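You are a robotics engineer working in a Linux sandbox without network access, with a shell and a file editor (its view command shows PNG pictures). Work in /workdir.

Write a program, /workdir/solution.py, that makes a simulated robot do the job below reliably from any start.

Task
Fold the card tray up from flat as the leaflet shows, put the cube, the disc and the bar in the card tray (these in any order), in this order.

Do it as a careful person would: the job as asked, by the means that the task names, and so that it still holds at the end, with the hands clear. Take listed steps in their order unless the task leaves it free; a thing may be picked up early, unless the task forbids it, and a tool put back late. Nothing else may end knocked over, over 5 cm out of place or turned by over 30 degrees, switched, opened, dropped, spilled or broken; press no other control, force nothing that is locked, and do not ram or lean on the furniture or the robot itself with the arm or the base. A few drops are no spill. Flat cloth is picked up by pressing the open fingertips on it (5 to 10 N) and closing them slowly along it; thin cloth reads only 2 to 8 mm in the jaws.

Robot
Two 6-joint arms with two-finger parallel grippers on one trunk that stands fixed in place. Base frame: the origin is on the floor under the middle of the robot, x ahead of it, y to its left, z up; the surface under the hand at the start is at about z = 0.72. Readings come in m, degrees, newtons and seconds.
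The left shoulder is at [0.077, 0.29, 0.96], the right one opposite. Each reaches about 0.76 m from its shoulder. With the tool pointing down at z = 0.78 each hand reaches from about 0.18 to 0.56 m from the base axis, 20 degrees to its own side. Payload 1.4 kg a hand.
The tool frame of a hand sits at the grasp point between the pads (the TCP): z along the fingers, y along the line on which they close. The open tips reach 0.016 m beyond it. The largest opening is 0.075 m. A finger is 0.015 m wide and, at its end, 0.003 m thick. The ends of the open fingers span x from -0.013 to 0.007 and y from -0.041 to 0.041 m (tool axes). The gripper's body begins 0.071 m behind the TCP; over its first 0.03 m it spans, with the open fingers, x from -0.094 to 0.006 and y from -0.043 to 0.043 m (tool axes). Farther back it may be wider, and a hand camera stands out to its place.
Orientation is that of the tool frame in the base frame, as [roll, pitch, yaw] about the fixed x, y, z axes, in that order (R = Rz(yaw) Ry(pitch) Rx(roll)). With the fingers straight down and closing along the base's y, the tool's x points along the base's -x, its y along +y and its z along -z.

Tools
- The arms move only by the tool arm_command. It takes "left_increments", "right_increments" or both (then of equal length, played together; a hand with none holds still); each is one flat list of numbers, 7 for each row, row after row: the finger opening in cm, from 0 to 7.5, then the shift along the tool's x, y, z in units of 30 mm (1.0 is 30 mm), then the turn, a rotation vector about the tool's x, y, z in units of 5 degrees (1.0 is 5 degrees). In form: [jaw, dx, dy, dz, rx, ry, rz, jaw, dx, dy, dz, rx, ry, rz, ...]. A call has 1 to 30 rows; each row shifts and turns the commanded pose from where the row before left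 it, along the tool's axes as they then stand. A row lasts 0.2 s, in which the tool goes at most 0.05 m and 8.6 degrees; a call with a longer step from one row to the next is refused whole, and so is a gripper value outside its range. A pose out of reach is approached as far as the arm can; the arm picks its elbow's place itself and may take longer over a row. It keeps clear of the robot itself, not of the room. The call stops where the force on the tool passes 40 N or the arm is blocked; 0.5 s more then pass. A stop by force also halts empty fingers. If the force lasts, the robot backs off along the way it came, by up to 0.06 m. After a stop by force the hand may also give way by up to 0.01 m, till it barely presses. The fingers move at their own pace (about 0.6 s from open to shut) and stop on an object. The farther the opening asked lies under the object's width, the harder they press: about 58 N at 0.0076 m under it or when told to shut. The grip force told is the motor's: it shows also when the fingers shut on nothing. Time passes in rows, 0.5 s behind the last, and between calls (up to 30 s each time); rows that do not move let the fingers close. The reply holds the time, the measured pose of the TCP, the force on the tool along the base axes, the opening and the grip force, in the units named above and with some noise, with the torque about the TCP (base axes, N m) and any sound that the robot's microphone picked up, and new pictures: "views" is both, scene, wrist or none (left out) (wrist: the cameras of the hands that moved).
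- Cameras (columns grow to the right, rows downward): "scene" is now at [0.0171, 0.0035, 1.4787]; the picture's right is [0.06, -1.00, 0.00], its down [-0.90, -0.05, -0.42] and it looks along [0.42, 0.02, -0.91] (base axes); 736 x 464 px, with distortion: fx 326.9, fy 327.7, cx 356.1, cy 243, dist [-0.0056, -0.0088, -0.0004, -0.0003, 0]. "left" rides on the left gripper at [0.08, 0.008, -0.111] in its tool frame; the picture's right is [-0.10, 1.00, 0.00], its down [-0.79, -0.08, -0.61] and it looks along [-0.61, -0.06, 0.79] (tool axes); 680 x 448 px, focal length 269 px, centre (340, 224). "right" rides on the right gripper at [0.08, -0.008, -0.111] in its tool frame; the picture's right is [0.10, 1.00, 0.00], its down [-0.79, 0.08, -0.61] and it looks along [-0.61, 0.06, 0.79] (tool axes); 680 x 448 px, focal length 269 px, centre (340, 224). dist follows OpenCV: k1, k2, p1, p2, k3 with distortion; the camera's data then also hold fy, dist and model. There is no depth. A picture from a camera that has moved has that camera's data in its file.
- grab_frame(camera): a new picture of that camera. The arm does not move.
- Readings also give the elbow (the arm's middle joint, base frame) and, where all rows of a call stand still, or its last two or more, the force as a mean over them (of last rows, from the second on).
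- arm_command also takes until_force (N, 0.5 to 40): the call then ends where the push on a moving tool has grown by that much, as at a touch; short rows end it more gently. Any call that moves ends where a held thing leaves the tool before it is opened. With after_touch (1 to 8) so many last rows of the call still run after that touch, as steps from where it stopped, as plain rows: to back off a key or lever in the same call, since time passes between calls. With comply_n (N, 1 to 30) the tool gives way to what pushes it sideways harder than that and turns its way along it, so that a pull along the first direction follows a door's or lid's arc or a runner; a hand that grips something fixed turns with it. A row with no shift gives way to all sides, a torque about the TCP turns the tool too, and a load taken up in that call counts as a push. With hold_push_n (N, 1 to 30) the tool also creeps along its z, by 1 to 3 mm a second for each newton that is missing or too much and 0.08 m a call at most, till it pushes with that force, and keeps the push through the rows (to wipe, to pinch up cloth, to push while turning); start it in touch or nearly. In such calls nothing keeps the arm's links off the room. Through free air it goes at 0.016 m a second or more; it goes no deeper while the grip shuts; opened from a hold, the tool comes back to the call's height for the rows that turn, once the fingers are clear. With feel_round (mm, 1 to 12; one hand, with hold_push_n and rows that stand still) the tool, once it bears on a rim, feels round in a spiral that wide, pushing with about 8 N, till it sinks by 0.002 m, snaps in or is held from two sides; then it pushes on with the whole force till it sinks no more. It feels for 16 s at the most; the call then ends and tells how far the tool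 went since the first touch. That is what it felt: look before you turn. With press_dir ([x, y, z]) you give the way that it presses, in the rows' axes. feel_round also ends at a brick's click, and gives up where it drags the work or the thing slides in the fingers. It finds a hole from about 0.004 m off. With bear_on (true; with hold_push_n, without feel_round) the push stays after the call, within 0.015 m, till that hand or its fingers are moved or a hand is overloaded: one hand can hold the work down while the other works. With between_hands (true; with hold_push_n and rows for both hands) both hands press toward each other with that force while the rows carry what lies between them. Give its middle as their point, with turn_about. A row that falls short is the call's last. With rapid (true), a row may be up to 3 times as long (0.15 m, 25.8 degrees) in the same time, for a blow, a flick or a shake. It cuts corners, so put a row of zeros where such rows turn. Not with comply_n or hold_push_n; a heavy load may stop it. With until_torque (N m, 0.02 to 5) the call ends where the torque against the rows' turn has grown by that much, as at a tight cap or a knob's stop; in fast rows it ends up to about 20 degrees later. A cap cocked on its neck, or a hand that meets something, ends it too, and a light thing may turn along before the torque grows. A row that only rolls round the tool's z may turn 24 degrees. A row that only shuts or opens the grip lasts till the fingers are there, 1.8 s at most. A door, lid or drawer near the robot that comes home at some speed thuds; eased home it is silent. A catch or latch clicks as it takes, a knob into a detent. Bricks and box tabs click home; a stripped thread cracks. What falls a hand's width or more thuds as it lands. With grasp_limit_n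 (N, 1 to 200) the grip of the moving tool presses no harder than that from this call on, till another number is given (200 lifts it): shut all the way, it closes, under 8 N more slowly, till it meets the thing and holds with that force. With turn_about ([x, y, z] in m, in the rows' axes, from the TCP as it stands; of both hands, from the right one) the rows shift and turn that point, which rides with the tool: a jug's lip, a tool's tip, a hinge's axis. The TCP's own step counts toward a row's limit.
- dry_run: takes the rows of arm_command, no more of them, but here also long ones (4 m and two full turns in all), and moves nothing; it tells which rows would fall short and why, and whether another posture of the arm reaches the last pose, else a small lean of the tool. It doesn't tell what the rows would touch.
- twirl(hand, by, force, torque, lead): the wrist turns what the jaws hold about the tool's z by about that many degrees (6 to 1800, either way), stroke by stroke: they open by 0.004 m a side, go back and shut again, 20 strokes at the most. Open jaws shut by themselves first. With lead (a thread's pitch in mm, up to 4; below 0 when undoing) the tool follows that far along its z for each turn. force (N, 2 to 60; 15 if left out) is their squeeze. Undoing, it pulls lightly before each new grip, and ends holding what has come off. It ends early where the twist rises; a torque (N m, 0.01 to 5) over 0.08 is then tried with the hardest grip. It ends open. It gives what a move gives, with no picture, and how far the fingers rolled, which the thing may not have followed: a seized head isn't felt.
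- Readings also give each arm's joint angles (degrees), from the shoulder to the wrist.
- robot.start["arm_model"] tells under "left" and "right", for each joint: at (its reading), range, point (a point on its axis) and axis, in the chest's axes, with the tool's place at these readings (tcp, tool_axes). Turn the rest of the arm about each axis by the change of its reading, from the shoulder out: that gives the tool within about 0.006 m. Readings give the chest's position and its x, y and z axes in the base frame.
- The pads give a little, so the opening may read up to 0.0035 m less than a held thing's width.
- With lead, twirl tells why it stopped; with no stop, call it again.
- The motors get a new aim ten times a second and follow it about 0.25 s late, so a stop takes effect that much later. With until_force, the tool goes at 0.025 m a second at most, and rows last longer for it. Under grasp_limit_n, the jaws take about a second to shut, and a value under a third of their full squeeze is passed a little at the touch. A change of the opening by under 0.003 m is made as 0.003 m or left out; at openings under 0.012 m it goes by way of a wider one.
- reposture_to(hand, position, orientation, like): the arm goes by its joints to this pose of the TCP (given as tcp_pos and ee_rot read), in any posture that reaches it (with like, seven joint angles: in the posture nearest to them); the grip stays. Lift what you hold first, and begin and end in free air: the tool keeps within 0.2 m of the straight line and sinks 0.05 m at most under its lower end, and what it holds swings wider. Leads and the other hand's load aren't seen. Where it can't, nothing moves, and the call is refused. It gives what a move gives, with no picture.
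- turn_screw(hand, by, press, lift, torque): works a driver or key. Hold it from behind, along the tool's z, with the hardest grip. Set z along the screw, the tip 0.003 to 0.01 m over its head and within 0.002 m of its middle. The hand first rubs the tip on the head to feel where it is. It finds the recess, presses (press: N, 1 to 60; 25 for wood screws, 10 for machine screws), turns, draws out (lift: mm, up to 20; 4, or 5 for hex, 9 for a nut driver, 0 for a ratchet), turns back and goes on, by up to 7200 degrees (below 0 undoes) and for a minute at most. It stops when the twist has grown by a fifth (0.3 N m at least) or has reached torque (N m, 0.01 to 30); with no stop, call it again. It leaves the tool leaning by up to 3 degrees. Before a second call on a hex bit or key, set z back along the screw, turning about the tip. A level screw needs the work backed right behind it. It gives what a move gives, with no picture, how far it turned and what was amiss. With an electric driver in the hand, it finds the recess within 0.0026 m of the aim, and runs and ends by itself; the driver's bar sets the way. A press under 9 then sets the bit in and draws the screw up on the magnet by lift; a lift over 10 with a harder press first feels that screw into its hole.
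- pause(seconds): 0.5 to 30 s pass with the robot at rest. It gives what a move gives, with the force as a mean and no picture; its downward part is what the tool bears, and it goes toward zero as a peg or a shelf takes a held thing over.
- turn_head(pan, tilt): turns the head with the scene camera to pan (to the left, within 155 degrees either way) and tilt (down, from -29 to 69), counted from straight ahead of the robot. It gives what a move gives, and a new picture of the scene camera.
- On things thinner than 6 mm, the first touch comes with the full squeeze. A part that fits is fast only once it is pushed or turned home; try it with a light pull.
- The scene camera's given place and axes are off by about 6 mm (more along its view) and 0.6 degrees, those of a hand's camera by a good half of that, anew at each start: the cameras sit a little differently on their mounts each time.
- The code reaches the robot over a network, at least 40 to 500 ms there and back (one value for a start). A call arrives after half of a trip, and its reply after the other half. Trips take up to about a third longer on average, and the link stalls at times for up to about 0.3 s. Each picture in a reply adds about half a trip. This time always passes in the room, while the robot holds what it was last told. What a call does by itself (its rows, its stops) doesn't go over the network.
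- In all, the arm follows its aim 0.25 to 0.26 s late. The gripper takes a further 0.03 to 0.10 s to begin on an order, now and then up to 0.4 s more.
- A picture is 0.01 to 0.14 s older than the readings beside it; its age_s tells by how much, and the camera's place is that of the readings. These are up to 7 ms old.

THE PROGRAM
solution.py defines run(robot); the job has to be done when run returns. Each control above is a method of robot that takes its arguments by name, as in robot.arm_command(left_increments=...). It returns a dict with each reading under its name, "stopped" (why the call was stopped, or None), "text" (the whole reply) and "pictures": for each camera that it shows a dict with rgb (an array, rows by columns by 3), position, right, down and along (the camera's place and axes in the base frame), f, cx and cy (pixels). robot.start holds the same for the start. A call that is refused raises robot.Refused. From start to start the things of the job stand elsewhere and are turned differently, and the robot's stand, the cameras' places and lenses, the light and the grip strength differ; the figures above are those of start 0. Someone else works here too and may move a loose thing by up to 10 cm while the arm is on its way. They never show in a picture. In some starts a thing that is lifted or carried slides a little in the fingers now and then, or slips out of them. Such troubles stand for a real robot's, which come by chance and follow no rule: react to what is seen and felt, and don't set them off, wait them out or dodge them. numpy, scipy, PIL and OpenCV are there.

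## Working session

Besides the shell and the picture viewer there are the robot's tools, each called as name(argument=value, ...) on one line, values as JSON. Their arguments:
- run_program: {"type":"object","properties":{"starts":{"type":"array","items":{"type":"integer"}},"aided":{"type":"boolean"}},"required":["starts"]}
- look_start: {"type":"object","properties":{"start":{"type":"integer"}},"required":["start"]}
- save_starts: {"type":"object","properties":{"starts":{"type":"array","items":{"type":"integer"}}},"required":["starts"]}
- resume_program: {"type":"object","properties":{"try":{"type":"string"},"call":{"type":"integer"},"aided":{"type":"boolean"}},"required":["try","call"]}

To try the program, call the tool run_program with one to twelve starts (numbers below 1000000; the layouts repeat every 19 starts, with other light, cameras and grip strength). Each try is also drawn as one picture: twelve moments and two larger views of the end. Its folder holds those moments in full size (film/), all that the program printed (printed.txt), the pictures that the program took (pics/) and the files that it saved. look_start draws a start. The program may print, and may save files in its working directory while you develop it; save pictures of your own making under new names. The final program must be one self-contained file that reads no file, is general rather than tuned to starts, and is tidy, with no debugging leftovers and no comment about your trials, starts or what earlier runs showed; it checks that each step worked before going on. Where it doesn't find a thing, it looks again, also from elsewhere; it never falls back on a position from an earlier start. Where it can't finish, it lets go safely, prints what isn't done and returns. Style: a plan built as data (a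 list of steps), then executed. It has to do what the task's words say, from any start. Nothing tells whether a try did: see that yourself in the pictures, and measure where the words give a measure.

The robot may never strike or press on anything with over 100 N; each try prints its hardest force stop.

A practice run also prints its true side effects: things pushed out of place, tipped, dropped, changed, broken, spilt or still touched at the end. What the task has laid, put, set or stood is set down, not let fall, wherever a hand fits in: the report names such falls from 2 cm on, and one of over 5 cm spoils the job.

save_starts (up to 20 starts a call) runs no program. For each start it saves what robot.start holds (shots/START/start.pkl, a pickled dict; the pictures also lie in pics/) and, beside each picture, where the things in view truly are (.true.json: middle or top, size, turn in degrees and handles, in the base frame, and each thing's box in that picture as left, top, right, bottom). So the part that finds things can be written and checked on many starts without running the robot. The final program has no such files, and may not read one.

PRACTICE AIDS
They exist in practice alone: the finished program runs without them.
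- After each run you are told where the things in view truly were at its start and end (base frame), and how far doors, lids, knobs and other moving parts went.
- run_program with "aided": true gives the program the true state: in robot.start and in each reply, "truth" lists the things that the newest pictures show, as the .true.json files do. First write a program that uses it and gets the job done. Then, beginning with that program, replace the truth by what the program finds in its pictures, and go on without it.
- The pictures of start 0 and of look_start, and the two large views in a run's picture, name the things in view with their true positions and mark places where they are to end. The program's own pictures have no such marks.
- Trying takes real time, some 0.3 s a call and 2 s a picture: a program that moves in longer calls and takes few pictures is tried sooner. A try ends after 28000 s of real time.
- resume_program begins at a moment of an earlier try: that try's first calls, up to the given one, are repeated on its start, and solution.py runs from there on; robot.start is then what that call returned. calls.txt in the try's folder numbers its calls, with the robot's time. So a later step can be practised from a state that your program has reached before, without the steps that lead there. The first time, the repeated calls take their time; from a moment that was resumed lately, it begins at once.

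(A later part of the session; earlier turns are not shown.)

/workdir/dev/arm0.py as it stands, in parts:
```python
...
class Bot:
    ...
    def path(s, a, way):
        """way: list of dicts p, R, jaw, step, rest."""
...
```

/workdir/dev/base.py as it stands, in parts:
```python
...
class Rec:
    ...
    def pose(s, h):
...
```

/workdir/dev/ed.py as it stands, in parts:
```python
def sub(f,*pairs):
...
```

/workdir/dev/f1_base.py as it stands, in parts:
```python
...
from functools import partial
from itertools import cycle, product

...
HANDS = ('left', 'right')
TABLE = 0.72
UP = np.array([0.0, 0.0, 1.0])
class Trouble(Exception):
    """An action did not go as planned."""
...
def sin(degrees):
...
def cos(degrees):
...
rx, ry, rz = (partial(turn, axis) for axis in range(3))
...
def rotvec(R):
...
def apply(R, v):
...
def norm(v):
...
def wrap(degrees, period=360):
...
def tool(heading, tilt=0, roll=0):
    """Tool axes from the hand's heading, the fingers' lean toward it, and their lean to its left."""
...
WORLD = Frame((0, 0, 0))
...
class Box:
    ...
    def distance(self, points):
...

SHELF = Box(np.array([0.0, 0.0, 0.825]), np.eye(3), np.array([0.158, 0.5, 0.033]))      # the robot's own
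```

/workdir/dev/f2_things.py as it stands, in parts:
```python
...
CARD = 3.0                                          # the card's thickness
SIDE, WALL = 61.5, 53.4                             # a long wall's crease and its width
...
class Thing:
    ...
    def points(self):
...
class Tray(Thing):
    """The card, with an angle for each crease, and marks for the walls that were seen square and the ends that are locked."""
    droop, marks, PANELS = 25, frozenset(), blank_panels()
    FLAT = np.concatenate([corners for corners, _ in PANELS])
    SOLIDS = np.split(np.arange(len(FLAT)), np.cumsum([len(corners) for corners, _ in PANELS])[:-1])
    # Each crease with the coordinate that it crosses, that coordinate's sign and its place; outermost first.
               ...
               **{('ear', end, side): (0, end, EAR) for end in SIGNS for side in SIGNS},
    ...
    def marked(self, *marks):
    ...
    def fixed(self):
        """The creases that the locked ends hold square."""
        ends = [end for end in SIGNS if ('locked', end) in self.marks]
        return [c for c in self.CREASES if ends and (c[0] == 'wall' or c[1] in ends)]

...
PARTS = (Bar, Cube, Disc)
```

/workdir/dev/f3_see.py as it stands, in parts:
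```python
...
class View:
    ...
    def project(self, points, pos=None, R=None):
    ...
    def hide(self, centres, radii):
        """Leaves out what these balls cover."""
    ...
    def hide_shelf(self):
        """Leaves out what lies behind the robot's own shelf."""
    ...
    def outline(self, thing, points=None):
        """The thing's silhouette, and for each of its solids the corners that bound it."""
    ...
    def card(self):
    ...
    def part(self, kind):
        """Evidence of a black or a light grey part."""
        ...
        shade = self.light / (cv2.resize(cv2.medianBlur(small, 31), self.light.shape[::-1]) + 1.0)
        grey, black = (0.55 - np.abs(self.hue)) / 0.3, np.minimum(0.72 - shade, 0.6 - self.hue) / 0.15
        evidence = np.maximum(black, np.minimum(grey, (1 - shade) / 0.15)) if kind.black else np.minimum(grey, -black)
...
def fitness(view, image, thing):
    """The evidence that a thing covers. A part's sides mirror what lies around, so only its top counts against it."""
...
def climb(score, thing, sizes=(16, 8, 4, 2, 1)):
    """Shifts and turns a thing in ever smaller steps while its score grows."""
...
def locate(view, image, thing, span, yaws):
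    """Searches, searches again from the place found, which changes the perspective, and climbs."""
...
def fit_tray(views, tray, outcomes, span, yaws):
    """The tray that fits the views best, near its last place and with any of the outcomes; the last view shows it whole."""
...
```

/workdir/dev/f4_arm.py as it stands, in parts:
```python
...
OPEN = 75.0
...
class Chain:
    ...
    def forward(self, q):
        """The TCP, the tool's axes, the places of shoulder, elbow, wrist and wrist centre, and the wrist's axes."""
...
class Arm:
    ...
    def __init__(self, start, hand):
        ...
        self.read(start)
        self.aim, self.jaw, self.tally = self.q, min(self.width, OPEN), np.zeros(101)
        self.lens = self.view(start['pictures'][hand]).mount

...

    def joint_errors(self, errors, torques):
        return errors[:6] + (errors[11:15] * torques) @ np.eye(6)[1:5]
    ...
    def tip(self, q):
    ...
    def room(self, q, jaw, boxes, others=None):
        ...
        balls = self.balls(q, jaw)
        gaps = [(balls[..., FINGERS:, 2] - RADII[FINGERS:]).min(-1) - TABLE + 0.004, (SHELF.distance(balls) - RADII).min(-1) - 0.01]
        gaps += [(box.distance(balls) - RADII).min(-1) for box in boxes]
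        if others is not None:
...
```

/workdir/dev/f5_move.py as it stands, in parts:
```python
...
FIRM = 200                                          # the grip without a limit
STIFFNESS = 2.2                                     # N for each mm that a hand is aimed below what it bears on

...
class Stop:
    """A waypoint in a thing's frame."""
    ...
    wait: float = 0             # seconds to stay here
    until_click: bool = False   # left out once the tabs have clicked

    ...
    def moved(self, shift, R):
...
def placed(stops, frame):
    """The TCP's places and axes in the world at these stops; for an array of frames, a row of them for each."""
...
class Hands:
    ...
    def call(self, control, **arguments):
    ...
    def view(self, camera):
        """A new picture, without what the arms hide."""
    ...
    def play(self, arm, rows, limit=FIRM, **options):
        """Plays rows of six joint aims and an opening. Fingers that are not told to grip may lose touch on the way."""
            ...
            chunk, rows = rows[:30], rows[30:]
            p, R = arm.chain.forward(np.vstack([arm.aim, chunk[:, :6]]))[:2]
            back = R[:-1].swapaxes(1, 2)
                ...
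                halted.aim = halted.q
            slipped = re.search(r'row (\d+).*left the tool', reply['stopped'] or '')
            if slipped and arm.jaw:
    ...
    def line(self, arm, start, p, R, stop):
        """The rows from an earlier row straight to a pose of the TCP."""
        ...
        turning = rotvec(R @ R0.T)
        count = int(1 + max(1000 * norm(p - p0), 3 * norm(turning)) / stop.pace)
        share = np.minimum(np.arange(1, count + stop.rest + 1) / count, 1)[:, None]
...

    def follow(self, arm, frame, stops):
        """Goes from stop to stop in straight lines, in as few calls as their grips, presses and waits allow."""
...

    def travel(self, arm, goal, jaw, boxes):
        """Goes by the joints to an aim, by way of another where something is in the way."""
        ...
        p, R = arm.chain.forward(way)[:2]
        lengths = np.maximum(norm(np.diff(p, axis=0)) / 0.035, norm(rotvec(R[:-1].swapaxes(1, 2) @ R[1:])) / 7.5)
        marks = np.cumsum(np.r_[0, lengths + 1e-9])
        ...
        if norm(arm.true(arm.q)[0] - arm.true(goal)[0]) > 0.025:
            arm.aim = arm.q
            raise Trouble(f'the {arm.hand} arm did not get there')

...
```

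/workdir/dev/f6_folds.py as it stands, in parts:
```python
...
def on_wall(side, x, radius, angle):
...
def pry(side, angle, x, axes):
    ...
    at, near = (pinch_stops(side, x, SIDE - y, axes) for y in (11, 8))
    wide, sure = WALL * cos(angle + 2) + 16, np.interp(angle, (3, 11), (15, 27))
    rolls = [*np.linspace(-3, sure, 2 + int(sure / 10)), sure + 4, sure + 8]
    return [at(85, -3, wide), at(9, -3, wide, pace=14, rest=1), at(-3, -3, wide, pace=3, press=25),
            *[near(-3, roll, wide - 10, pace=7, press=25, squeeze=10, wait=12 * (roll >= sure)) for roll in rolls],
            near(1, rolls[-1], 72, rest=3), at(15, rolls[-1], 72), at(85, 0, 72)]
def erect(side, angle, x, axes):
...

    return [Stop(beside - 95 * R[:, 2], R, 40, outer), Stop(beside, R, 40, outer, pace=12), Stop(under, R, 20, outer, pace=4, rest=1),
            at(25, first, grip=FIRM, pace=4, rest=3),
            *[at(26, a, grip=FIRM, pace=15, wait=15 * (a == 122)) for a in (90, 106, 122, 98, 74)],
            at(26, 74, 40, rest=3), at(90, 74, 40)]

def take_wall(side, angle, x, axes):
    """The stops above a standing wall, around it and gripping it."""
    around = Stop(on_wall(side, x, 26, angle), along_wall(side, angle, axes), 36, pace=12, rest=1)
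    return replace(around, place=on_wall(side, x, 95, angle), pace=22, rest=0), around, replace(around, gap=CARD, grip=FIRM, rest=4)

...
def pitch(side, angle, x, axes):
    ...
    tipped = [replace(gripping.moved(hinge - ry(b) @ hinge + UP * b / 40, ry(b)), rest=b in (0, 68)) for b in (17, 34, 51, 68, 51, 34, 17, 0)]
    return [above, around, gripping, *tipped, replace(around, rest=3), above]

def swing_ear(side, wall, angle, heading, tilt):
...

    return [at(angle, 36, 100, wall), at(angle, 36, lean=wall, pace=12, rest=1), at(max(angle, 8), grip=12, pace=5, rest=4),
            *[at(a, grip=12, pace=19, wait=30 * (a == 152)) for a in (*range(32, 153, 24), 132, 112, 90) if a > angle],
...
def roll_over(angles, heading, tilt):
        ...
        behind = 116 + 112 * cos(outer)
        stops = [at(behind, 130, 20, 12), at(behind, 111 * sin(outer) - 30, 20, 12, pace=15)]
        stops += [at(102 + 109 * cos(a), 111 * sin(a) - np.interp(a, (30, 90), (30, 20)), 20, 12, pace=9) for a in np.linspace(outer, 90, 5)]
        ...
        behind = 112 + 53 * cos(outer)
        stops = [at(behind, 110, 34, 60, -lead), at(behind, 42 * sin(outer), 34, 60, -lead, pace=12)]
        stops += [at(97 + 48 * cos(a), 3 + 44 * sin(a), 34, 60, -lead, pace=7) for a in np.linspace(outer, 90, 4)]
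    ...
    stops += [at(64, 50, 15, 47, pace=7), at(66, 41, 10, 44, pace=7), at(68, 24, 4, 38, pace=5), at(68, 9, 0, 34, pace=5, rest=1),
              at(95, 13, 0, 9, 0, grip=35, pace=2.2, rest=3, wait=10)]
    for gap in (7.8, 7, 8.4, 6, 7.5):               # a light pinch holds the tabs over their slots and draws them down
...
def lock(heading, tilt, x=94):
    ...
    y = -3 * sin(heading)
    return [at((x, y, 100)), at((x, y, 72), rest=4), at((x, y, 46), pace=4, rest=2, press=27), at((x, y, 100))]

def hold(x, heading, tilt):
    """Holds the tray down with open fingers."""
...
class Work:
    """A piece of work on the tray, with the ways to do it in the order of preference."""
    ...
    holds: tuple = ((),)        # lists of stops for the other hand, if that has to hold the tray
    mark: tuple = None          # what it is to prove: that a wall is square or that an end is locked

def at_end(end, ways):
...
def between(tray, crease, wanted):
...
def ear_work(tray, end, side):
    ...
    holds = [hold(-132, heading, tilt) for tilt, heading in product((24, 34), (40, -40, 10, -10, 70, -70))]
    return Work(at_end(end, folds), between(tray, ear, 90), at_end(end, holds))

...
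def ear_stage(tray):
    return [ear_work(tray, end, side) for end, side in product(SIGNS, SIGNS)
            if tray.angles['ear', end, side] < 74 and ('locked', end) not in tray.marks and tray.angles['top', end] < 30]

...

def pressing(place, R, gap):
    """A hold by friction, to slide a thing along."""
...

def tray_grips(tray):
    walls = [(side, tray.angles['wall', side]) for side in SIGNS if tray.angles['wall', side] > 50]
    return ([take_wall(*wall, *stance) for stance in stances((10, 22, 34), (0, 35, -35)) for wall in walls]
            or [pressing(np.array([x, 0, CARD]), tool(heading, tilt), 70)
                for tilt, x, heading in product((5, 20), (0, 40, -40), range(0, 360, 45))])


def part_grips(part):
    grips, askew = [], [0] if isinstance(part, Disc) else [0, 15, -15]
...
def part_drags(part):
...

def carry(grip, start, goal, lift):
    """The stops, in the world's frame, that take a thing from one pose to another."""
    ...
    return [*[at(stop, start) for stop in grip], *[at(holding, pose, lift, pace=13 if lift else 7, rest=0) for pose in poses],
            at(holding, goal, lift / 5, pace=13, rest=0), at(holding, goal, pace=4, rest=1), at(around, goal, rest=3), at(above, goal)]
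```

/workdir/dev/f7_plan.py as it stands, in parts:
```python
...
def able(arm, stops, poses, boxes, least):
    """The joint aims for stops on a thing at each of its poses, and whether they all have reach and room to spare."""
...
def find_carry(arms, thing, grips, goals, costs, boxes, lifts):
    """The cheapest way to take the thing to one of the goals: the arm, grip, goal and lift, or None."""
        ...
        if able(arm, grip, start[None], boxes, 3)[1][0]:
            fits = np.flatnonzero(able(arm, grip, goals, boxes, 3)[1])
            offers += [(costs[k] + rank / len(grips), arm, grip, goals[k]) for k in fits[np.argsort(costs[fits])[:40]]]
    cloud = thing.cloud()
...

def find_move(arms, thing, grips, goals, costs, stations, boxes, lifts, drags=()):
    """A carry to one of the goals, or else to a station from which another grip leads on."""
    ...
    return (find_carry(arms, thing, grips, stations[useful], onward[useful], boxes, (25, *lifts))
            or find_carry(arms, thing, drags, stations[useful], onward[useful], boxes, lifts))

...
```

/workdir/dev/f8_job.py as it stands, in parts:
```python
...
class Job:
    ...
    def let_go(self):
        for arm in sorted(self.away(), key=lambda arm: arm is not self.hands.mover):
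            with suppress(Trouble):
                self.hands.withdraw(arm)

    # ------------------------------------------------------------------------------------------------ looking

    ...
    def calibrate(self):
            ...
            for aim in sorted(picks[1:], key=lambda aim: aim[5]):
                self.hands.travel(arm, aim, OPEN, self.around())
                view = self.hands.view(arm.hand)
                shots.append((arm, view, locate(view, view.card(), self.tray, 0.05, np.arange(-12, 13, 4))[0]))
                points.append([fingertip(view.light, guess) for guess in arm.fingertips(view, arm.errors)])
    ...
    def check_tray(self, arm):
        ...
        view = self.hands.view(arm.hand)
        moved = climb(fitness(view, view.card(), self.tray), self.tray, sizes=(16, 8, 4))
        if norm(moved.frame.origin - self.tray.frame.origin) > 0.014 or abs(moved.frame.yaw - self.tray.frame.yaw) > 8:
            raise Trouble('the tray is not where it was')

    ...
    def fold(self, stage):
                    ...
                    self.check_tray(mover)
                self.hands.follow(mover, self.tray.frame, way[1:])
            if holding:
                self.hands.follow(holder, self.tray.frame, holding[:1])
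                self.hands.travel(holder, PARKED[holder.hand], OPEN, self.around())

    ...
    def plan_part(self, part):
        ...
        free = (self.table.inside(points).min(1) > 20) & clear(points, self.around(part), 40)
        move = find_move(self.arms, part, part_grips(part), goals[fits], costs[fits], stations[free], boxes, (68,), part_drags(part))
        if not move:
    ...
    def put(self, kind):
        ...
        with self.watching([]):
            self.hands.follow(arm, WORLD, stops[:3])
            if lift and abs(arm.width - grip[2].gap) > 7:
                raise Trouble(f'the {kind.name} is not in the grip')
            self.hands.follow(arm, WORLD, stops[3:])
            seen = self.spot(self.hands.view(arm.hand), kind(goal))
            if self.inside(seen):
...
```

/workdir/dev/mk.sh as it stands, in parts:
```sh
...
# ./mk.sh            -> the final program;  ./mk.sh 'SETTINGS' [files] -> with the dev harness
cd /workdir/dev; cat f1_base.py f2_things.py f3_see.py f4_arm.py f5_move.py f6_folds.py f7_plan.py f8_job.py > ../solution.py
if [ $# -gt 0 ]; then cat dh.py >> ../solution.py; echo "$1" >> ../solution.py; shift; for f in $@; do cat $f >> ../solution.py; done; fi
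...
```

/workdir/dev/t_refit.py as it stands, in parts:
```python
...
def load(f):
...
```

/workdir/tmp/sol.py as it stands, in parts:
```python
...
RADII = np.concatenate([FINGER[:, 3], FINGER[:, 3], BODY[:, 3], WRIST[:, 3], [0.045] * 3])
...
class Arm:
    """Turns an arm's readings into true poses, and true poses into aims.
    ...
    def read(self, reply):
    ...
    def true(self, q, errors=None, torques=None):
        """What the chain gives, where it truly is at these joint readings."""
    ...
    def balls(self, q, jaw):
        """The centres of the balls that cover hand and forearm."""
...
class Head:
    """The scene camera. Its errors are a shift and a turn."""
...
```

View /workdir/tmp/a.png

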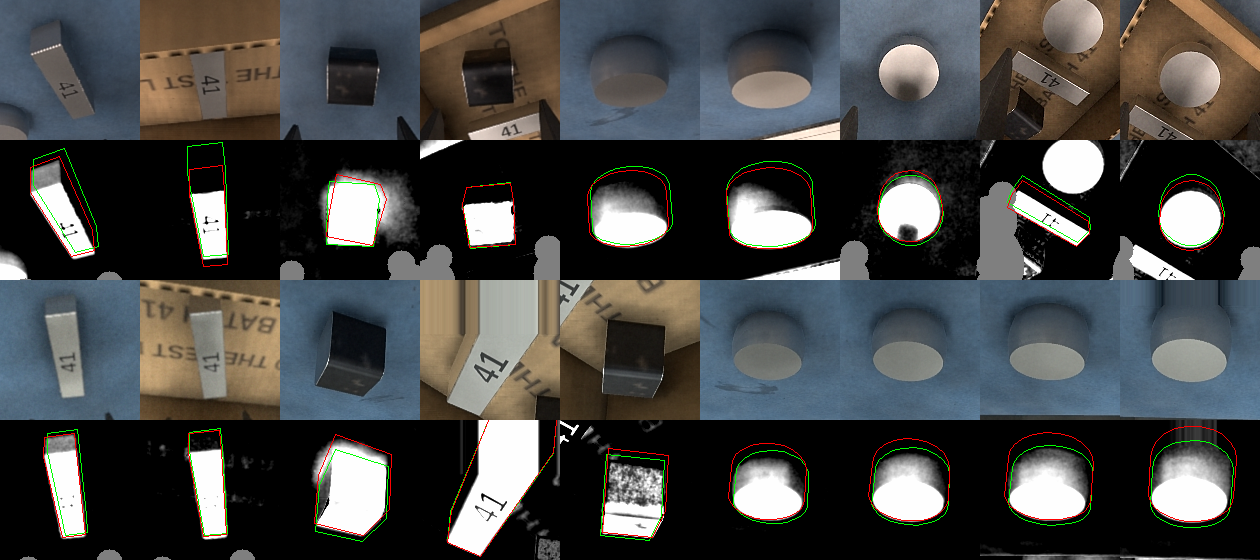

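```bash
cd /workdir/dev; cat t_plan.py; cat mkworlds2.py; python - <<'E'
import pickle,numpy as np
W=pickle.load(open('worlds.pkl','rb'))
print(type(W), list(W[0].keys()) if isinstance(W[0],dict) else W[0])
E
```

```text
"""dev: runs the plan against an ideal kinematic world, on the saved layouts"""
import sys,pickle,json,time,numpy as np
src=''.join(open(f'/workdir/dev/{f}.py').read() for f in 'f1_base f2_things f3_see f4_arm f5_move f6_folds f7_plan f8_job'.split())
open('/workdir/tmp/sol.py','w').write(src); exec(compile(src,'/workdir/tmp/sol.py','exec'))
np.set_printoptions(precision=3,suppress=True,linewidth=200)
WORLDS=pickle.load(open('/workdir/dev/worlds.pkl','rb'))
class Robot:
    Refused=RuntimeError
    def __init__(s,n): s.start=pickle.load(open(f'/workdir/shots/{n}/start.pkl','rb'))
class FakeHands(Hands):
    rows=0
    def call(s,control,**kw): return {}
    def view(s,camera): return None
    def play(s,arm,rows,limit=FIRM,**o):
        p,R=arm.chain.forward(np.vstack([arm.aim,rows[:,:6]]))[:2]
        if norm(np.diff(p,axis=0)).max()>0.05 or norm(rotvec(R[:-1].swapaxes(1,2)@R[1:])).max()>8.6: print('  LONG ROW',norm(np.diff(p,axis=0)).max(),norm(rotvec(R[:-1].swapaxes(1,2)@R[1:])).max())
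        arm.aim=arm.q=rows[-1,:6]; arm.jaw=rows[-1,6]; arm.width=arm.jaw or s.expect; arm.push=np.nan; s.rows+=len(rows)
    def follow(s,arm,frame,stops):
        s.expect=stops[-1].gap; s.last=arm.hand,stops; Hands.follow(s,arm,frame,stops)
class FakeJob(Job):
    def __init__(s,n):
        Job.__init__(s,Robot(n)); s.hands.__class__=FakeHands; s.hands.expect=0; s.w=WORLDS[n]; s.story=[]
    def survey(s):
        for arm in s.away(): s.hands.travel(arm,np.r_[arm.aim[0],PARKED[arm.hand][1:]],OPEN,[])
        s.park(); w=s.w
        s.table,s.tray,s.leaflet=Table(w['table']),Tray(w['tray']),Leaflet(w['leaflet']); s.parts={k:k(w[k.name]) for k in PARTS}
    def calibrate(s): s.calibrated=True
    def check_tray(s,arm): pass
    def spot(s,view,part): s.parts[type(part)]=part; return part
    def look(s,arms=(),outcomes=({},)):
        for arm in arms:
            if not s.gaze(arm,s.tray.points(),s.tray.frame): s.story.append('NOGAZE')
        s.park(); s.tray=s.tray.changed(0,outcomes[0]); o=outcomes[0]
        if len(o)==3: s.tray=s.tray.marked(('locked',list(o)[0][1]))
        s.tray=s.tray.marked(*[('square',k) for k in SIGNS if s.tray.angles['wall',k]>SQUARE])
        hand=(arms[0].hand if arms else s.hands.last[0])[0]
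        if o: c=list(o)[0]; s.story.append(f"{hand}:{c[0][0]}{''.join('+' if k>0 else '-' for k in c[1:])}{o[c]:.0f}")
        elif arms: s.story.append(f"[{hand} {s.tray.frame.pose[0]:.2f},{s.tray.frame.pose[1]:.2f},{wrap(s.tray.frame.yaw):.0f}]")
        else: s.story.append(f"{hand}:part{len(s.placed)}")
PLAN[0].act,PLAN[1].act=FakeJob.survey,FakeJob.calibrate
if __name__=='__main__':
    for n in map(int,sys.argv[1:]) if sys.argv[1:] else range(19):
        t=time.time(); job=FakeJob(n); undone=carry_out(job,PLAN)
        print(n,np.array(job.w['tray']),' '.join(job.story),'| UNDONE '+undone[0].aim if undone else '| ok',f'{time.time()-t:.0f}s rows {job.hands.rows}',flush=True)
import sys,pickle,json,time,glob,numpy as np,os
src=''.join(open(f'/workdir/dev/{f}.py').read() for f in 'f1_base f2_things f3_see f4_arm'.split()); exec(src)
np.set_printoptions(precision=3,suppress=True,linewidth=200)
W=pickle.load(open('worlds.pkl','rb'))
for n in range(10,19):
    o=pickle.load(open(f'/workdir/shots/{n}/start.pkl','rb'))
    scene=Head().view(o['pictures']['scene'])
    for h in HANDS:
        a=Arm(o,h); scene.hide(a.balls(a.q,a.width),RADII+0.003)
    table=table_top(scene); middle=table.points().mean(0)[:2]
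    leaflet=locate(scene, scene.paper(), Leaflet((*middle, -135)), 0.35, np.arange(-60, 61, 5))[0]
    T={}
    for f in glob.glob(f'/workdir/shots/{n}/pics/*.true.json'):
        j=json.load(open(f)); T.update({t['name']:t for t in (j if isinstance(j,list) else j['things'])})
    w=dict(table=table.points()[:,:2],leaflet=leaflet.frame.pose)
    try:
        for name,key,dy in (('card tray','tray',0),('cube','cube',0),('disc','disc',0),('bar','bar',90)):
            w[key]=np.array([*T[name]['centre'][:2],T[name]['yaw']+dy])
    except KeyError as e: print(n,'missing',e); continue
    W[n]=w; print(n,w['leaflet'],w['tray'],w['bar'],w['cube'],w['disc'])
pickle.dump(W,open('worlds.pkl','wb'))
<class 'dict'> ['table', 'leaflet', 'tray', 'cube', 'disc', 'bar']
```

```bash
cd /workdir/dev; python - <<'E'
import pickle,numpy as np,glob,json
np.set_printoptions(precision=2,suppress=True,linewidth=200)
W=pickle.load(open('worlds.pkl','rb'))
for n in range(19):
    w=W[n]; T={}
    for f in glob.glob(f'/workdir/shots/{n}/pics/*.true.json'):
        j=json.load(open(f)); T.update({t['name']:t for t in (j if isinstance(j,list) else j['things'])})
    L=T.get('leaflet')
    d=lambda p:min(np.hypot(p[0]-0.06,p[1]-s*0.3) for s in (1,-1))
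    print(n,'tray',w['tray'],' '.join(f"{k} ({w[k][0]:.2f},{w[k][1]:.2f}) {d(w[k]):.3f}" for k in ('cube','disc','bar')),'leaf',w['leaflet'],(np.array([*L['centre'][:2],L['yaw']]) if L else ''))
E
```

```text
0 tray [   0.33   -0.11 -165.  ] cube (0.44,0.16) 0.402 disc (0.53,0.15) 0.496 bar (0.56,0.08) 0.544 leaf [   0.62   -0.18 -148.88] 
1 tray [   0.28   -0.2  -126.  ] cube (0.54,-0.01) 0.558 disc (0.58,0.09) 0.559 bar (0.47,0.10) 0.455 leaf [   0.51   -0.22 -120.12] [   0.58   -0.25 -118.  ]
2 tray [   0.43   -0.2  -111.  ] cube (0.53,0.10) 0.508 disc (0.71,0.04) 0.697 bar (0.66,0.10) 0.629 leaf [   0.58   -0.28 -126.12] 
3 tray [   0.38   -0.2  -137.  ] cube (0.64,0.04) 0.631 disc (0.69,-0.09) 0.667 bar (0.54,0.10) 0.518 leaf [   0.52   -0.34 -157.66] 
4 tray [   0.34   -0.14 -100.  ] cube (0.57,0.17) 0.532 disc (0.56,0.04) 0.561 bar (0.50,0.13) 0.472 leaf [   0.62   -0.28 -147.88] 
5 tray [   0.34   -0.11 -114.  ] cube (0.68,-0.06) 0.665 disc (0.56,0.05) 0.560 bar (0.65,0.17) 0.606 leaf [   0.48   -0.26 -140.28] 
6 tray [   0.4    -0.05 -149.  ] cube (0.55,0.20) 0.501 disc (0.61,0.10) 0.587 bar (0.65,0.20) 0.593 leaf [   0.6    -0.21 -115.  ] 
7 tray [   0.3    -0.14 -102.  ] cube (0.42,0.14) 0.389 disc (0.51,0.10) 0.492 bar (0.58,0.13) 0.550 leaf [   0.55   -0.22 -120.  ] 
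8 tray [   0.33   -0.21 -168.  ] cube (0.45,-0.02) 0.480 disc (0.63,-0.08) 0.613 bar (0.72,-0.12) 0.690 leaf [   0.63   -0.34 -125.63] 
9 tray [  0.44  -0.2  -99.  ] cube (0.53,0.04) 0.536 disc (0.39,0.06) 0.412 bar (0.65,-0.15) 0.609 leaf [   0.51   -0.4  -146.77] 
10 tray [   0.38   -0.1  -132.  ] cube (0.69,-0.09) 0.662 disc (0.67,0.18) 0.620 bar (0.58,0.12) 0.549 leaf [   0.49   -0.46 -141.94] 
11 tray [   0.29   -0.04 -131.  ] cube (0.52,0.08) 0.513 disc (0.68,0.12) 0.645 bar (0.48,0.19) 0.434 leaf [   0.42   -0.29 -121.56] 
12 tray [   0.32   -0.15 -164.  ] cube (0.54,0.10) 0.520 disc (0.64,-0.12) 0.611 bar (0.73,-0.02) 0.732 leaf [   0.     -0.5  -178.48] [   0.58   -0.42 -137.  ]
13 tray [   0.36   -0.12 -133.  ] cube (0.57,0.02) 0.579 disc (0.50,0.11) 0.482 bar (0.64,0.11) 0.609 leaf [   0.54   -0.22 -142.32] 
14 tray [   0.4    -0.13 -122.  ] cube (0.38,0.07) 0.396 disc (0.65,0.03) 0.646 bar (0.62,-0.16) 0.577 leaf [   0.72   -0.2  -192.55] [   0.6    -0.38 -138.  ]
15 tray [   0.37   -0.17 -129.  ] cube (0.64,-0.04) 0.632 disc (0.69,0.09) 0.666 bar (0.51,0.06) 0.508 leaf [   0.48   -0.47 -130.72] 
16 tray [   0.45   -0.16 -158.  ] cube (0.55,0.20) 0.500 disc (0.49,0.08) 0.480 bar (0.71,0.01) 0.708 leaf [   0.66   -0.17 -138.16] 
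17 tray [   0.32   -0.13 -165.  ] cube (0.40,0.05) 0.424 disc (0.58,-0.03) 0.585 bar (0.71,0.04) 0.704 leaf [   0.55   -0.28 -126.76] [   0.65   -0.34 -124.  ]
18 tray [   0.46   -0.09 -166.  ] cube (0.69,0.02) 0.688 disc (0.67,0.12) 0.634 bar (0.63,0.24) 0.575 leaf [   0.77   -0.07 -188.83] 
```

```bash
cd /workdir/dev; cat > t_check.py <<'E'
"""dev: python t_check.py RUNDIR... -> the hand views that check the tray's place before a fold"""
import sys,pickle,json,glob,re,numpy as np
exec(''.join(open(f'/workdir/dev/{f}.py').read() for f in 'f1_base f2_things f3_see f4_arm'.split()))
np.set_printoptions(precision=1,suppress=True,linewidth=200)
def checks(run):
    S={int(re.findall(r'state_(\d+)',f)[0]):f for f in glob.glob(run+'/state_*.pkl')}
    G=pickle.load(open(run+'/log.pkl','rb')); F=sorted(glob.glob(run+'/pics/*.png'),key=lambda f:int(f.split('/')[-1].split('_')[0])); F=F[-sum(bool(g[3].get('pictures')) for g in G):]; k=-1; last={}
    for n,name,kw,o in G:
        last={**last,**o}
        if not o.get('pictures'): continue
        k+=1; c=kw.get('camera','scene'); m=[m for m in (n-2,n-3) if m in S]
        if c=='scene' or not m: continue
        d=pickle.load(open(S[m[0]],'rb')); arms={}
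        if not d['rest']['calibrated'] or len([1 for q in d['marks'] if q[0]=='locked'])==2: continue
        for h,v in zip(HANDS,d['arms']): arms[h]=Arm(d['start'],h); arms[h].__dict__.update(v); arms[h].read(last)
        pic=json.load(open(F[k][:-3]+'json')); pic['rgb']=cv2.imread(F[k])[...,::-1]; v=arms[c].view(pic); v.hide_shelf()
        for a in arms.values(): v.hide(a.balls(a.q,a.width),RADII+.003)
        yield n,v,Tray(*d['tray']).marked(*d['marks']),pic['rgb']
if __name__=='__main__':
  for run in sys.argv[1:]:
    for n,v,tray,rgb in checks(run):
        sc=fitness(v,v.card(),tray); moved=climb(sc,tray,sizes=(16,8,4)); d=(moved.frame.pose-tray.frame.pose)*(1000,1000,1)
        if norm(d[:2])>9 or abs(d[2])>4:
            print(run[-6:],n,d,round(sc(tray)/sc(moved),2))
            im=rgb[...,::-1].copy()
            for th,col in((tray,(0,255,0)),(moved,(0,0,255))): cv2.drawContours(im,cv2.findContours(v.outline(th)[0],0,1)[0],-1,col,1)
            cv2.imwrite(f'/workdir/tmp/c{n}.png',np.hstack([im,cv2.cvtColor(((v.card()+1)*127).astype(np.uint8),cv2.COLOR_GRAY2BGR)]))
E
python t_check.py ../runs/077_start2 ../runs/077_start3 ../runs/077_start1
```

```text
start2 321 [ 0.1 12.   0. ] 1.0
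start2 367 [-0.5 20.   0. ] 0.98
start2 376 [-0.5 24.   0. ] 0.98
start2 385 [-0.5 24.   0. ] 0.98
start2 394 [-0.4 20.   0. ] 0.99
start2 403 [-0.3 16.   0. ] 0.98
start2 412 [-0.5 24.   0. ] 0.98
start2 421 [-0.3 16.   0. ] 0.99
start2 430 [-0.3 16.   0. ] 0.99
start2 439 [-0.4 20.   0. ] 0.99
start2 448 [-0.2 12.   0. ] 0.98
```

```bash
cd /workdir/dev; cat ed.py; python - <<'E'
from ed import sub
sub('f1_base.py', "from itertools import cycle, product", "from itertools import accumulate, cycle, product",
"SHELF = Box(np.array([0.0, 0.0, 0.825]), np.eye(3), np.array([0.158, 0.5, 0.033]))      # the robot's own\n",
"""SHELF = Box(np.array([0.0, 0.0, 0.825]), np.eye(3), np.array([0.158, 0.5, 0.033]))      # the robot's own
SHOULDERS = [Box(np.array([0.06, y, 0.94]), np.eye(3), np.array([0.095, 0.07, 0.09])) for y in (0.3, -0.3)]
""")
sub('f2_things.py', '''"""The card, with an angle for each crease, and marks for the walls that were seen square and the ends that are locked."""''',
'''"""The card, with an angle for each crease, and marks for walls seen square, ears swung in and ends locked."""''',
'''        """The creases that the locked ends hold square."""''', '''        """The creases that are known to be square: ears that were swung in, and those that the locked ends hold."""''',
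"if ends and (c[0] == 'wall' or c[1] in ends)]", "if c in self.marks or ends and (c[0] == 'wall' or c[1] in ends)]")
sub('f3_see.py', "np.minimum(0.72 - shade, 0.6 - self.hue) / 0.15", "np.minimum(0.72 + 0.3 * np.minimum(self.hue, 0) - shade, 0.6 - self.hue) / 0.15")
sub('f4_arm.py', "        self.aim, self.jaw, self.tally = self.q, min(self.width, OPEN), np.zeros(101)\n", "        self.halt()\n        self.jaw, self.tally = min(self.width, OPEN), np.zeros(101)\n",
"    def joint_errors(", '''    def halt(self):
        """Notes that the robot holds the arm where it is. What it is told otherwise is the aim, plus slack and lead."""
        self.aim = self.told = self.q
        self.slack = self.lead = np.zeros(6)

    def joint_errors(''',
"(SHELF.distance(balls) - RADII).min(-1) - 0.01]\n", "]\n        gaps += [(box.distance(balls) - RADII).min(-1) - 0.01 for box in (SHELF, *SHOULDERS)]\n",
"- TABLE + 0.004, ]", "- TABLE + 0.004]")
sub('f5_move.py',
"STIFFNESS = 2.2 ", "FRICTION = np.array([0.07, 0.22, 0.12, 0.42, 0.4, 0.5])     # the degrees by which the joints trail what they are told\nSTIFFNESS = 2.2 ",
"    until_click: bool", """    settle: bool = False        # the hand is brought exactly here, in free air
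    centre: bool = False        # the stops that follow shift to where the shut fingers have found the card
    until_click: bool""",
("            p, R = arm.chain.forward(np.vstack([arm.aim, chunk[:, :6]]))[:2]", "            slipped = re.search"),
'''            slacks = list(accumulate(np.diff(chunk[:, :6], axis=0, prepend=[arm.aim]), initial=arm.slack,
                                     func=lambda slack, step: np.clip(slack + step, -FRICTION, FRICTION)))[1:]
            told = chunk[:, :6] + slacks + arm.lead
            p, R = arm.chain.forward(np.vstack([arm.told, told]))[:2]
            back = R[:-1].swapaxes(1, 2)
            steps = np.column_stack([chunk[:, 6] / 10, apply(back, np.diff(p, axis=0)) / 0.03, rotvec(back @ R[1:]) / 5])
            options[f'{arm.hand}_increments'] = steps.round(6).ravel().tolist()
            reply, other = self.call('arm_command', grasp_limit_n=limit, **options), self.other(arm)
            arm.aim, arm.jaw, arm.told, arm.slack, bearing = chunk[-1, :6], chunk[-1, 6], told[-1], slacks[-1], other.aim
            for halted in self.arms if reply['stopped'] else [arm] if 'out of reach' in reply['text'] else []:
                halted.halt()
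''',
"        count = int(1 + max(1000 * norm(p - p0), 3 * norm(turning)) / stop.pace)", "        count = int(1 + max(max(1000 * norm(p - p0), 3 * norm(turning)) / stop.pace, norm(turning) / 6.5))",
("    def follow(self, arm, frame, stops):", "    def travel("),
'''    def settle(self, arm):
        """Leads the joints by what they fall short of their aims."""
        for _ in range(3):
            if norm(arm.tip(arm.q)[0] - arm.tip(arm.aim)[0]) > 0.0015:
                arm.lead = np.clip(arm.lead + 0.8 * (arm.aim - arm.q), -2.5, 2.5)
                self.play(arm, np.tile([*arm.aim, arm.jaw], (3, 1)))

    def follow(self, arm, frame, stops):
        """Goes from stop to stop in straight lines, in as few calls as what is to be felt and done there allows."""
        rows, sink, shift = [], 0.0, 0.0
        for before, stop, following, p, R in zip(stops[:1] + stops, stops, stops[1:] + [None], *placed(stops, frame)):
            if stop.until_click and len(self.heard) > 1:
                continue
            p, limit = p + shift, stop.grip or FIRM
            rows.append(self.line(arm, rows[-1][-1] if rows else [*arm.aim, arm.jaw], p - UP * sink * (stop.press > 0), R, stop))
            if not (following is None or stop.press or stop.wait or stop.settle or stop.grip > before.grip or stop.grip > following.grip):
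                continue
            self.play(arm, np.concatenate(rows), limit)
            rows = []
            if stop.grip and stop.gap and not stop.gap * 0.3 < arm.width < stop.gap + 8:
                raise Trouble(f'the {arm.hand} hand does not hold what it should')
            if stop.settle:
                self.settle(arm)
            for _ in range(5 if stop.press else 0):
                if abs(stop.press - arm.push) > 3:
                    sink += np.clip((stop.press - arm.push) / STIFFNESS, -5, 5) / 1000
                    self.play(arm, self.line(arm, [*arm.aim, arm.jaw], p - UP * sink, R, replace(stop, rest=0)), limit)
            while stop.squeeze > before.squeeze and arm.jaw > stop.gap + (2 if arm.grip > stop.squeeze else -4):
                self.play(arm, np.array([[*arm.aim, arm.jaw - 3.2]]))
            if stop.wait:
                self.call('pause', seconds=stop.wait)
            if stop.centre:
                shift = shift + R[:, 1] * (R[:, 1] @ (arm.tip(arm.q)[0] - arm.tip(arm.aim)[0]))

''',
"/ 0.035, norm(rotvec(R[:-1].swapaxes(1, 2) @ R[1:])) / 7.5)", "/ 0.035, norm(rotvec(R[:-1].swapaxes(1, 2) @ R[1:])) / 6.5)",
"            arm.aim = arm.q\n            raise Trouble(f'the {arm.hand} arm did not get there')", "            raise Trouble(f'the {arm.hand} arm did not get there')")
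sub('f6_folds.py',
"wide, sure = WALL * cos(angle + 2) + 16,", "wide, sure = WALL * cos(angle) + 18,",
"at(9, -3, wide, pace=14, rest=1), at(-3, -3, wide, pace=3, press=25),", "at(12 + angle, -3, wide, pace=14, rest=1, settle=True), at(-3, -3, wide, pace=4, press=25),",
"near(-3, roll, wide - 10, pace=7", "near(-3, roll, wide - 12, pace=7",
"Stop(beside, R, 40, outer, pace=12), Stop(under, R, 20, outer, pace=4, rest=1),\n            at(25, first, grip=FIRM, pace=4, rest=3),\n            *[at(26, a, grip=FIRM, pace=15, wait=15 * (a == 122)) for a in (90, 106, 122, 98, 74)],\n            at(26, 74, 40, rest=3)",
"Stop(beside + 4 * UP, R, 40, outer, pace=12, rest=1, settle=True),\n            Stop(under, R, 20, outer, pace=4, rest=1), at(25, first, grip=FIRM, pace=4, rest=3),\n            *[at(31, a, grip=FIRM, pace=15, press=10, wait=15 * (a == 122)) for a in (90, 106, 122, 98, 74)],\n            at(31, 74, 40, rest=3)",
"36, pace=12, rest=1)\n    return replace(around, place=on_wall(side, x, 95, angle), pace=22, rest=0), around, replace(around, gap=CARD, grip=FIRM, rest=4)",
"36, pace=12)\n    return (replace(around, place=on_wall(side, x, 95, angle), pace=22), replace(around, rest=1, settle=True),\n            replace(around, gap=CARD, grip=FIRM, rest=4))",
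"*tipped, replace(around, rest=3), above]", "*tipped, replace(around, rest=3, settle=False), above]",
"at(angle, 36, lean=wall, pace=12, rest=1),", "at(angle, 36, lean=wall, pace=12, rest=1, settle=True),",
"at(behind, 111 * sin(outer) - 30, 20, 12, pace=15)]", "at(behind, 111 * sin(outer) - 30, 20, 12, pace=15, rest=1, settle=True)]",
"at(behind, 42 * sin(outer), 34, 60, -lead, pace=12)]", "at(behind, 42 * sin(outer), 34, 60, -lead, pace=12, rest=1, settle=True)]",
"grip=35, pace=2.2, rest=3, wait=10)]", "grip=35, pace=2.2, rest=3, wait=10, centre=True)]",
"at((x, y, 72), rest=4),", "at((x, y, 66), rest=4, settle=True),",
"return Work(at_end(end, folds), between(tray, ear, 90), at_end(end, holds))", "return Work(at_end(end, folds), between(tray, ear, 90), at_end(end, holds), ear)",
"    mark: tuple = None          # what it is to prove: that a wall is square or that an end is locked", "    mark: tuple = None          # the mark that it is to earn for the tray",
"            if tray.angles['ear', end, side] < 74 and ('locked', end) not in tray.marks and tray.angles['top', end] < 30]", "            if ('ear', end, side) not in tray.fixed() and tray.angles['top', end] < 30]",
("def pressing(", "def tray_grips("), '''def pressing(x, R):
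    """A hold by friction, to slide the flat blank along; it cannot turn it."""
    at = partial(Stop, R=R, gap=70)
    return at((x, 0, 75)), at((x, 0, 11), pace=12, rest=1), at((x, 0, 0), pace=4, press=14)


''',
"            or [pressing(np.array([x, 0, CARD]), tool(heading, tilt), 70)\n                for", "            or [pressing(x, tool(heading, tilt)) for",
("def part_grips(part):", "def carry("), '''def part_grip(part, heading, tilt, along=0):
    """The more the hand leans, the higher it takes the part, so that its camera clears the table."""
    height = np.interp(tilt, (51, 56), (part.size[2] / 3 - 0.5, part.size[2] - 7))
    around = Stop(rz(heading) @ (tilt / 5.5 - 5, 0, 0) + (along, 0, height), tool(heading, tilt), part.size[1] + 24, pace=10)
    return (replace(around, place=around.place + UP * 65, pace=22), replace(around, rest=1, settle=True),
            replace(around, gap=part.size[1], grip=FIRM, rest=5))


def part_grips(part):
    askew = [0] if isinstance(part, Disc) else [0, 15, -15]
    return [part_grip(part, heading + off, tilt)
            for tilt, off, heading in product((0, 12, 24, 34, 44, 51), askew, range(0, 360, max(part.period, 30)))]


def far_grips(part):
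    """Grips at the end of the arms' reach, by which a part may turn in the fingers; they only serve to fetch it nearer."""
    spare = (part.size[0] - part.size[1]) / 2
    headings = [heading for heading in range(0, 360, 10) if not spare or abs(wrap(heading, 180)) <= 50]
    grips = [part_grip(part, heading, tilt, -0.9 * spare * np.sign(cos(heading)))
             for tilt, heading in product((44, 51, 55), sorted(headings, key=lambda heading: abs(wrap(heading, part.period))))]
    return [(replace(above, gap=OPEN), replace(around, gap=OPEN), holding) for above, around, holding in grips]


''',
"at(around, goal, rest=3), at(above, goal)]", "at(around, goal, rest=3, settle=False),\n            at(above, goal)]")
sub('f7_plan.py',
"            fits = np.flatnonzero(able(arm, grip, goals, boxes, 3)[1])\n", "            fits = np.flatnonzero((np.abs(goals[:, 2] - start[2]) <= 5) | (not grip[2].press))\n            fits = fits[able(arm, grip, goals[fits], boxes, 3)[1]]\n",
"boxes, lifts, drags=()):", "boxes, lifts, fetching=()):",
"find_carry(arms, thing, drags, stations[useful], onward[useful], boxes, lifts))", "find_carry(arms, thing, fetching, stations[useful], onward[useful], boxes, (25, *lifts)))")
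sub('f8_job.py',
"""                self.hands.travel(arm, aim, OPEN, self.around())
                view = self.hands.view(arm.hand)
""", """                with suppress(Trouble):
                    self.hands.travel(arm, aim, OPEN, self.around())
                view = self.hands.view(arm.hand)
""",
("        moved = climb(fitness(view, view.card(), self.tray)", "            raise Trouble('the tray is not where"), """        score = fitness(view, view.card(), self.tray)
        if score(self.tray) < 0.9 * score(climb(score, self.tray, sizes=(32, 16, 8))):
""",
"""                self.hands.follow(mover, self.tray.frame, way[1:])
""", """                self.hands.follow(mover, self.tray.frame, way[1:])
            if work.mark in Tray.CREASES:           # an ear is hard to see, but it was felt in the grip all the way
                self.tray = self.tray.marked(work.mark)
""",
"part_drags(part))", "far_grips(part))",
"""            self.hands.follow(arm, WORLD, stops[:3])
            if lift and abs(arm.width - grip[2].gap) > 7:
                raise Trouble(f'the {kind.name} is not in the grip')
            self.hands.follow(arm, WORLD, stops[3:])
""", """            self.hands.follow(arm, WORLD, stops)
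""")
E
grep -n "follow" f8_job.py; python t_spot.py hand ../runs/077_start2 ../runs/077_start3 | grep cube;  python t_spot.py scene ../runs/077_start2 ../runs/077_start3 ../runs/077_start1 ../runs/077_start4
```

```text
def sub(f,*pairs):
    s=open('/workdir/dev/'+f).read()
    for a,b in zip(pairs[::2],pairs[1::2]):
        if isinstance(a,tuple): i=s.index(a[0]); a=s[i:s.index(a[1],i)]
        assert a in s,(f,a); s=s.replace(a,b)
    open('/workdir/dev/'+f,'w').write(s)
181:                self.hands.follow(mover, self.tray.frame, way[1:])
185:                self.hands.follow(holder, self.tray.frame, holding[:1])
211:            self.hands.follow(arm, WORLD, carry(grip, self.tray.frame.pose, goal, lift)[1:])
249:            self.hands.follow(arm, WORLD, stops)
077_start2 492 left cube [53. 10. 74.] err [-0.9  1.1] 0 score 0.79
077_start2 510 left cube [39. -7. 74.] err [0. 0.] -1 score 0.54
077_start3 491 right cube [64.  4. 74.] err [-10.5   0.6] 3 score 0.71
077_start3 495 right cube [39. -7. 74.] err [-4.5  1.6] 0 score 0.55
077_start2 95 scene bar [66. 10. 73.] err [-3.8 -4.5] 0 score 0.64
077_start2 95 scene cube [53. 10. 74.] err [-8.2 -4.7] 1 score 0.32
077_start2 95 scene disc [71.  4. 73.] err [-7.4 -3.5] -0 score 0.52
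077_start2 490 scene bar [ 39. -12.  73.] err [ 0.3 -1. ] 0 score 0.69
077_start2 512 scene cube [39. -7. 74.] err [ 0.2 -3.1] -2 score 0.33
077_start2 520 scene disc [ 55. -14.  73.] err [-4.9 -2.5] 4 score 0.63
077_start2 528 scene disc [ 40. -17.  73.] err [-0.4 -1. ] 4 score 0.61
077_start3 90 scene bar [54. 10. 73.] err [-0.1 -2.3] -2 score 0.73
077_start3 90 scene cube [64.  4. 74.] err [-7.7 -1.4] 8 score 0.55
077_start3 90 scene disc [69. -9. 73.] err [-3.  -1.8] -7 score 0.57
077_start3 489 scene bar [ 37. -13.  73.] err [ 0.9 -0.1] 0 score 0.73
077_start3 497 scene cube [39. -7. 74.] err [-0.1 -0.6] 1 score 0.40
077_start3 504 scene disc [66. -2. 73.] err [-0.9 -1. ] 5 score 0.56
077_start3 513 scene disc [69. -1. 73.] err [-1.9 -2.5] 2 score 0.55
077_start3 522 scene disc [71. -0. 73.] err [-2.5 -2.2] 3 score 0.56
077_start1 94 scene bar [47. 10. 73.] err [-1.5 -4.1] 0 score 0.67
077_start1 94 scene cube [54. -1. 74.] err [-5.9 -5.9] -8 score 0.50
077_start1 94 scene disc [58.  9. 73.] err [-5.1 -6.2] 1 score 0.62
077_start4 93 scene bar [50. 13. 73.] err [-0.3 -3.1] -2 score 0.65
077_start4 93 scene cube [57. 17. 74.] err [-6.5 -2.8] 4 score 0.51
077_start4 93 scene disc [56.  4. 73.] err [-2.4 -1.4] -7 score 0.61
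```

```bash
cd /workdir/dev; cat > t_cube.py <<'E'
"""dev: the parts as the scene camera shows them on the table, over many starts; errors are relative to the blank's"""
import sys,pickle,json,glob,re,os,numpy as np
exec(''.join(open(f'/workdir/dev/{f}.py').read() for f in 'f1_base f2_things f3_see f4_arm'.split()))
np.set_printoptions(precision=1,suppress=True,linewidth=200)
kind={k.name:k for k in PARTS}[sys.argv[1]]; ims=[]; out=[]
if not os.path.exists('/workdir/tmp/scenes.pkl'):
    S=[]
    for run in sorted(glob.glob('../runs/056_start*')+glob.glob('../runs/07[7-9]_start*')+glob.glob('../runs/0[89]*_start*')):
        F=sorted(glob.glob(run+'/pics/*scene.png'))
        if os.path.exists(run+'/resumed.txt') or len(F)<2: continue
        G=pickle.load(open(run+'/log.pkl','rb')); o=[g for g in G if g[-1].get('pictures')][0][-1]
        if 'truth' not in o: continue
        pic=json.load(open(F[1][:-3]+'json')); pic['rgb']=cv2.imread(F[1])[...,::-1]; T={t['name']:t for t in o['truth']}
        v=Head().view(pic); t=T['card tray']; blank=fit_tray([v],Tray((*t['centre'][:2],t['yaw'])),[{}],0.03,[0])[0]
        S.append((run,pic,T,blank.frame.pose[:2]-t['centre'][:2]))
    pickle.dump(S,open('/workdir/tmp/scenes.pkl','wb'))
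for run,pic,T,off in pickle.load(open('/workdir/tmp/scenes.pkl','rb')):
    if kind.name not in T: continue
    v=Head().view(pic); t=T[kind.name]; P=kind((*t['centre'][:2]+off,t['yaw']+90*(kind is Bar))); E=v.part(kind)
    seen,sc=locate(v,E,P,0.04,np.arange(-P.period/2,P.period/2,7.5)); e=(seen.frame.origin-P.frame.origin)*1000
    out.append(f'{run[8:11]}:{run.split("start")[1]} {e[0]:.0f},{e[1]:.0f},{wrap(seen.frame.yaw-P.frame.yaw,P.period):.0f} s{sc:.2f}')
    r=16; z=45/r; x,y=v.project(P.frame.origin+UP*.01).astype(int); crop=lambda i:cv2.resize(cv2.getRectSubPix(i,(2*r,2*r),(float(x)-.5,float(y)-.5)),(90,90),interpolation=cv2.INTER_CUBIC)
    g=lambda a:cv2.cvtColor(np.clip(a,0,255).astype(np.uint8),cv2.COLOR_GRAY2BGR)
    im,hue,ev=crop(np.clip(pic['rgb'][...,::-1]*2.5,0,255).astype(np.uint8)),crop(g(v.hue*100+150)),crop(g((E+1)*127))
    uv=(v.project(seen.points())-(x-r,y-r)+.5)*z; cv2.polylines(ev,[uv[v.outline(seen)[1][0]].astype(np.int32)],True,(0,0,255),1)
    ims.append(np.vstack([im,hue,ev]))
print(' | '.join(out))
while len(ims)%14: ims.append(ims[0]*0)
cv2.imwrite('/workdir/tmp/a.png',np.vstack([np.hstack(ims[i:i+14]) for i in range(0,len(ims),14)]))
E
python t_cube.py cube
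```

```text
056:0 -4,-3,7 s0.31 | 056:1 -6,-2,-4 s0.51 | 056:2 -5,-5,-3 s0.31 | 056:3 -6,-4,4 s0.56 | 056:4 -7,-0,-1 s0.52 | 056:5 -6,-4,4 s0.42 | 056:6 -43,23,-26 s0.44 | 056:7 -8,-6,8 s0.57 | 056:8 -5,-2,1 s0.62 | 056:9 -7,-2,-1 s0.39 | 077:1 -4,-2,5 s0.51 | 077:2 -5,-5,-1 s0.32 | 077:3 -6,-4,4 s0.56 | 077:4 -7,-0,7 s0.52
```

View /workdir/tmp/a.png

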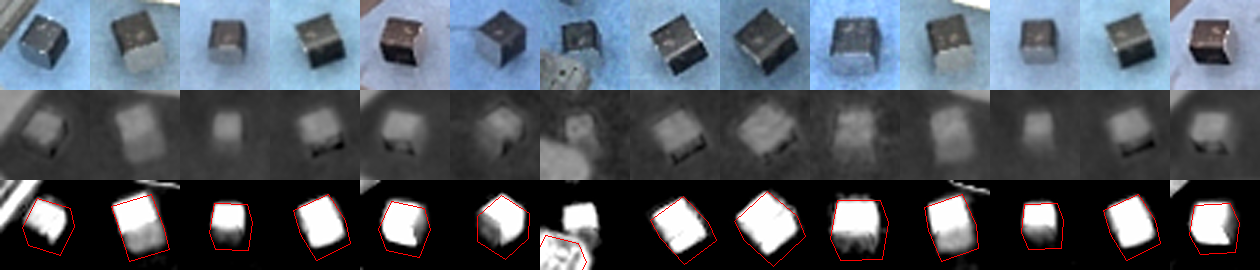

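```bash
cd /workdir/dev; python - <<'E'
import glob,json,collections
S=collections.defaultdict(set)
for f in glob.glob('/workdir/shots/*/pics/*.true.json'):
    j=json.load(open(f))
    for t in (j if isinstance(j,list) else j['things']):
        if t['name'] in('cube','disc','bar','card tray','leaflet'): S[t['name']].add(tuple(t.get('size',())))
print(dict(S))
import pickle
for n,name,kw,o in pickle.load(open('/workdir/runs/077_start2/log.pkl','rb')):
    if n in (485,486,493,495,507,508,515,523): print(n,o.get('left_gripper_width'),o.get('right_gripper_width'))
E
```

```text
{'card tray': {(0.196, 0.123, 0.003)}, 'cube': {(0.033, 0.033, 0.033)}, 'disc': {(0.046, 0.046, 0.02)}, 'bar': {(0.018, 0.07, 0.018)}, 'leaflet': {(0.42, 0.193, 0.265)}}
485 0.0178 0.0751
486 0.0178 0.0751
493 0.0548 0.0751
495 0.0329 0.0751
507 0.0326 0.0751
508 0.0326 0.0751
515 0.0448 0.0751
523 0.0747 0.0448
```

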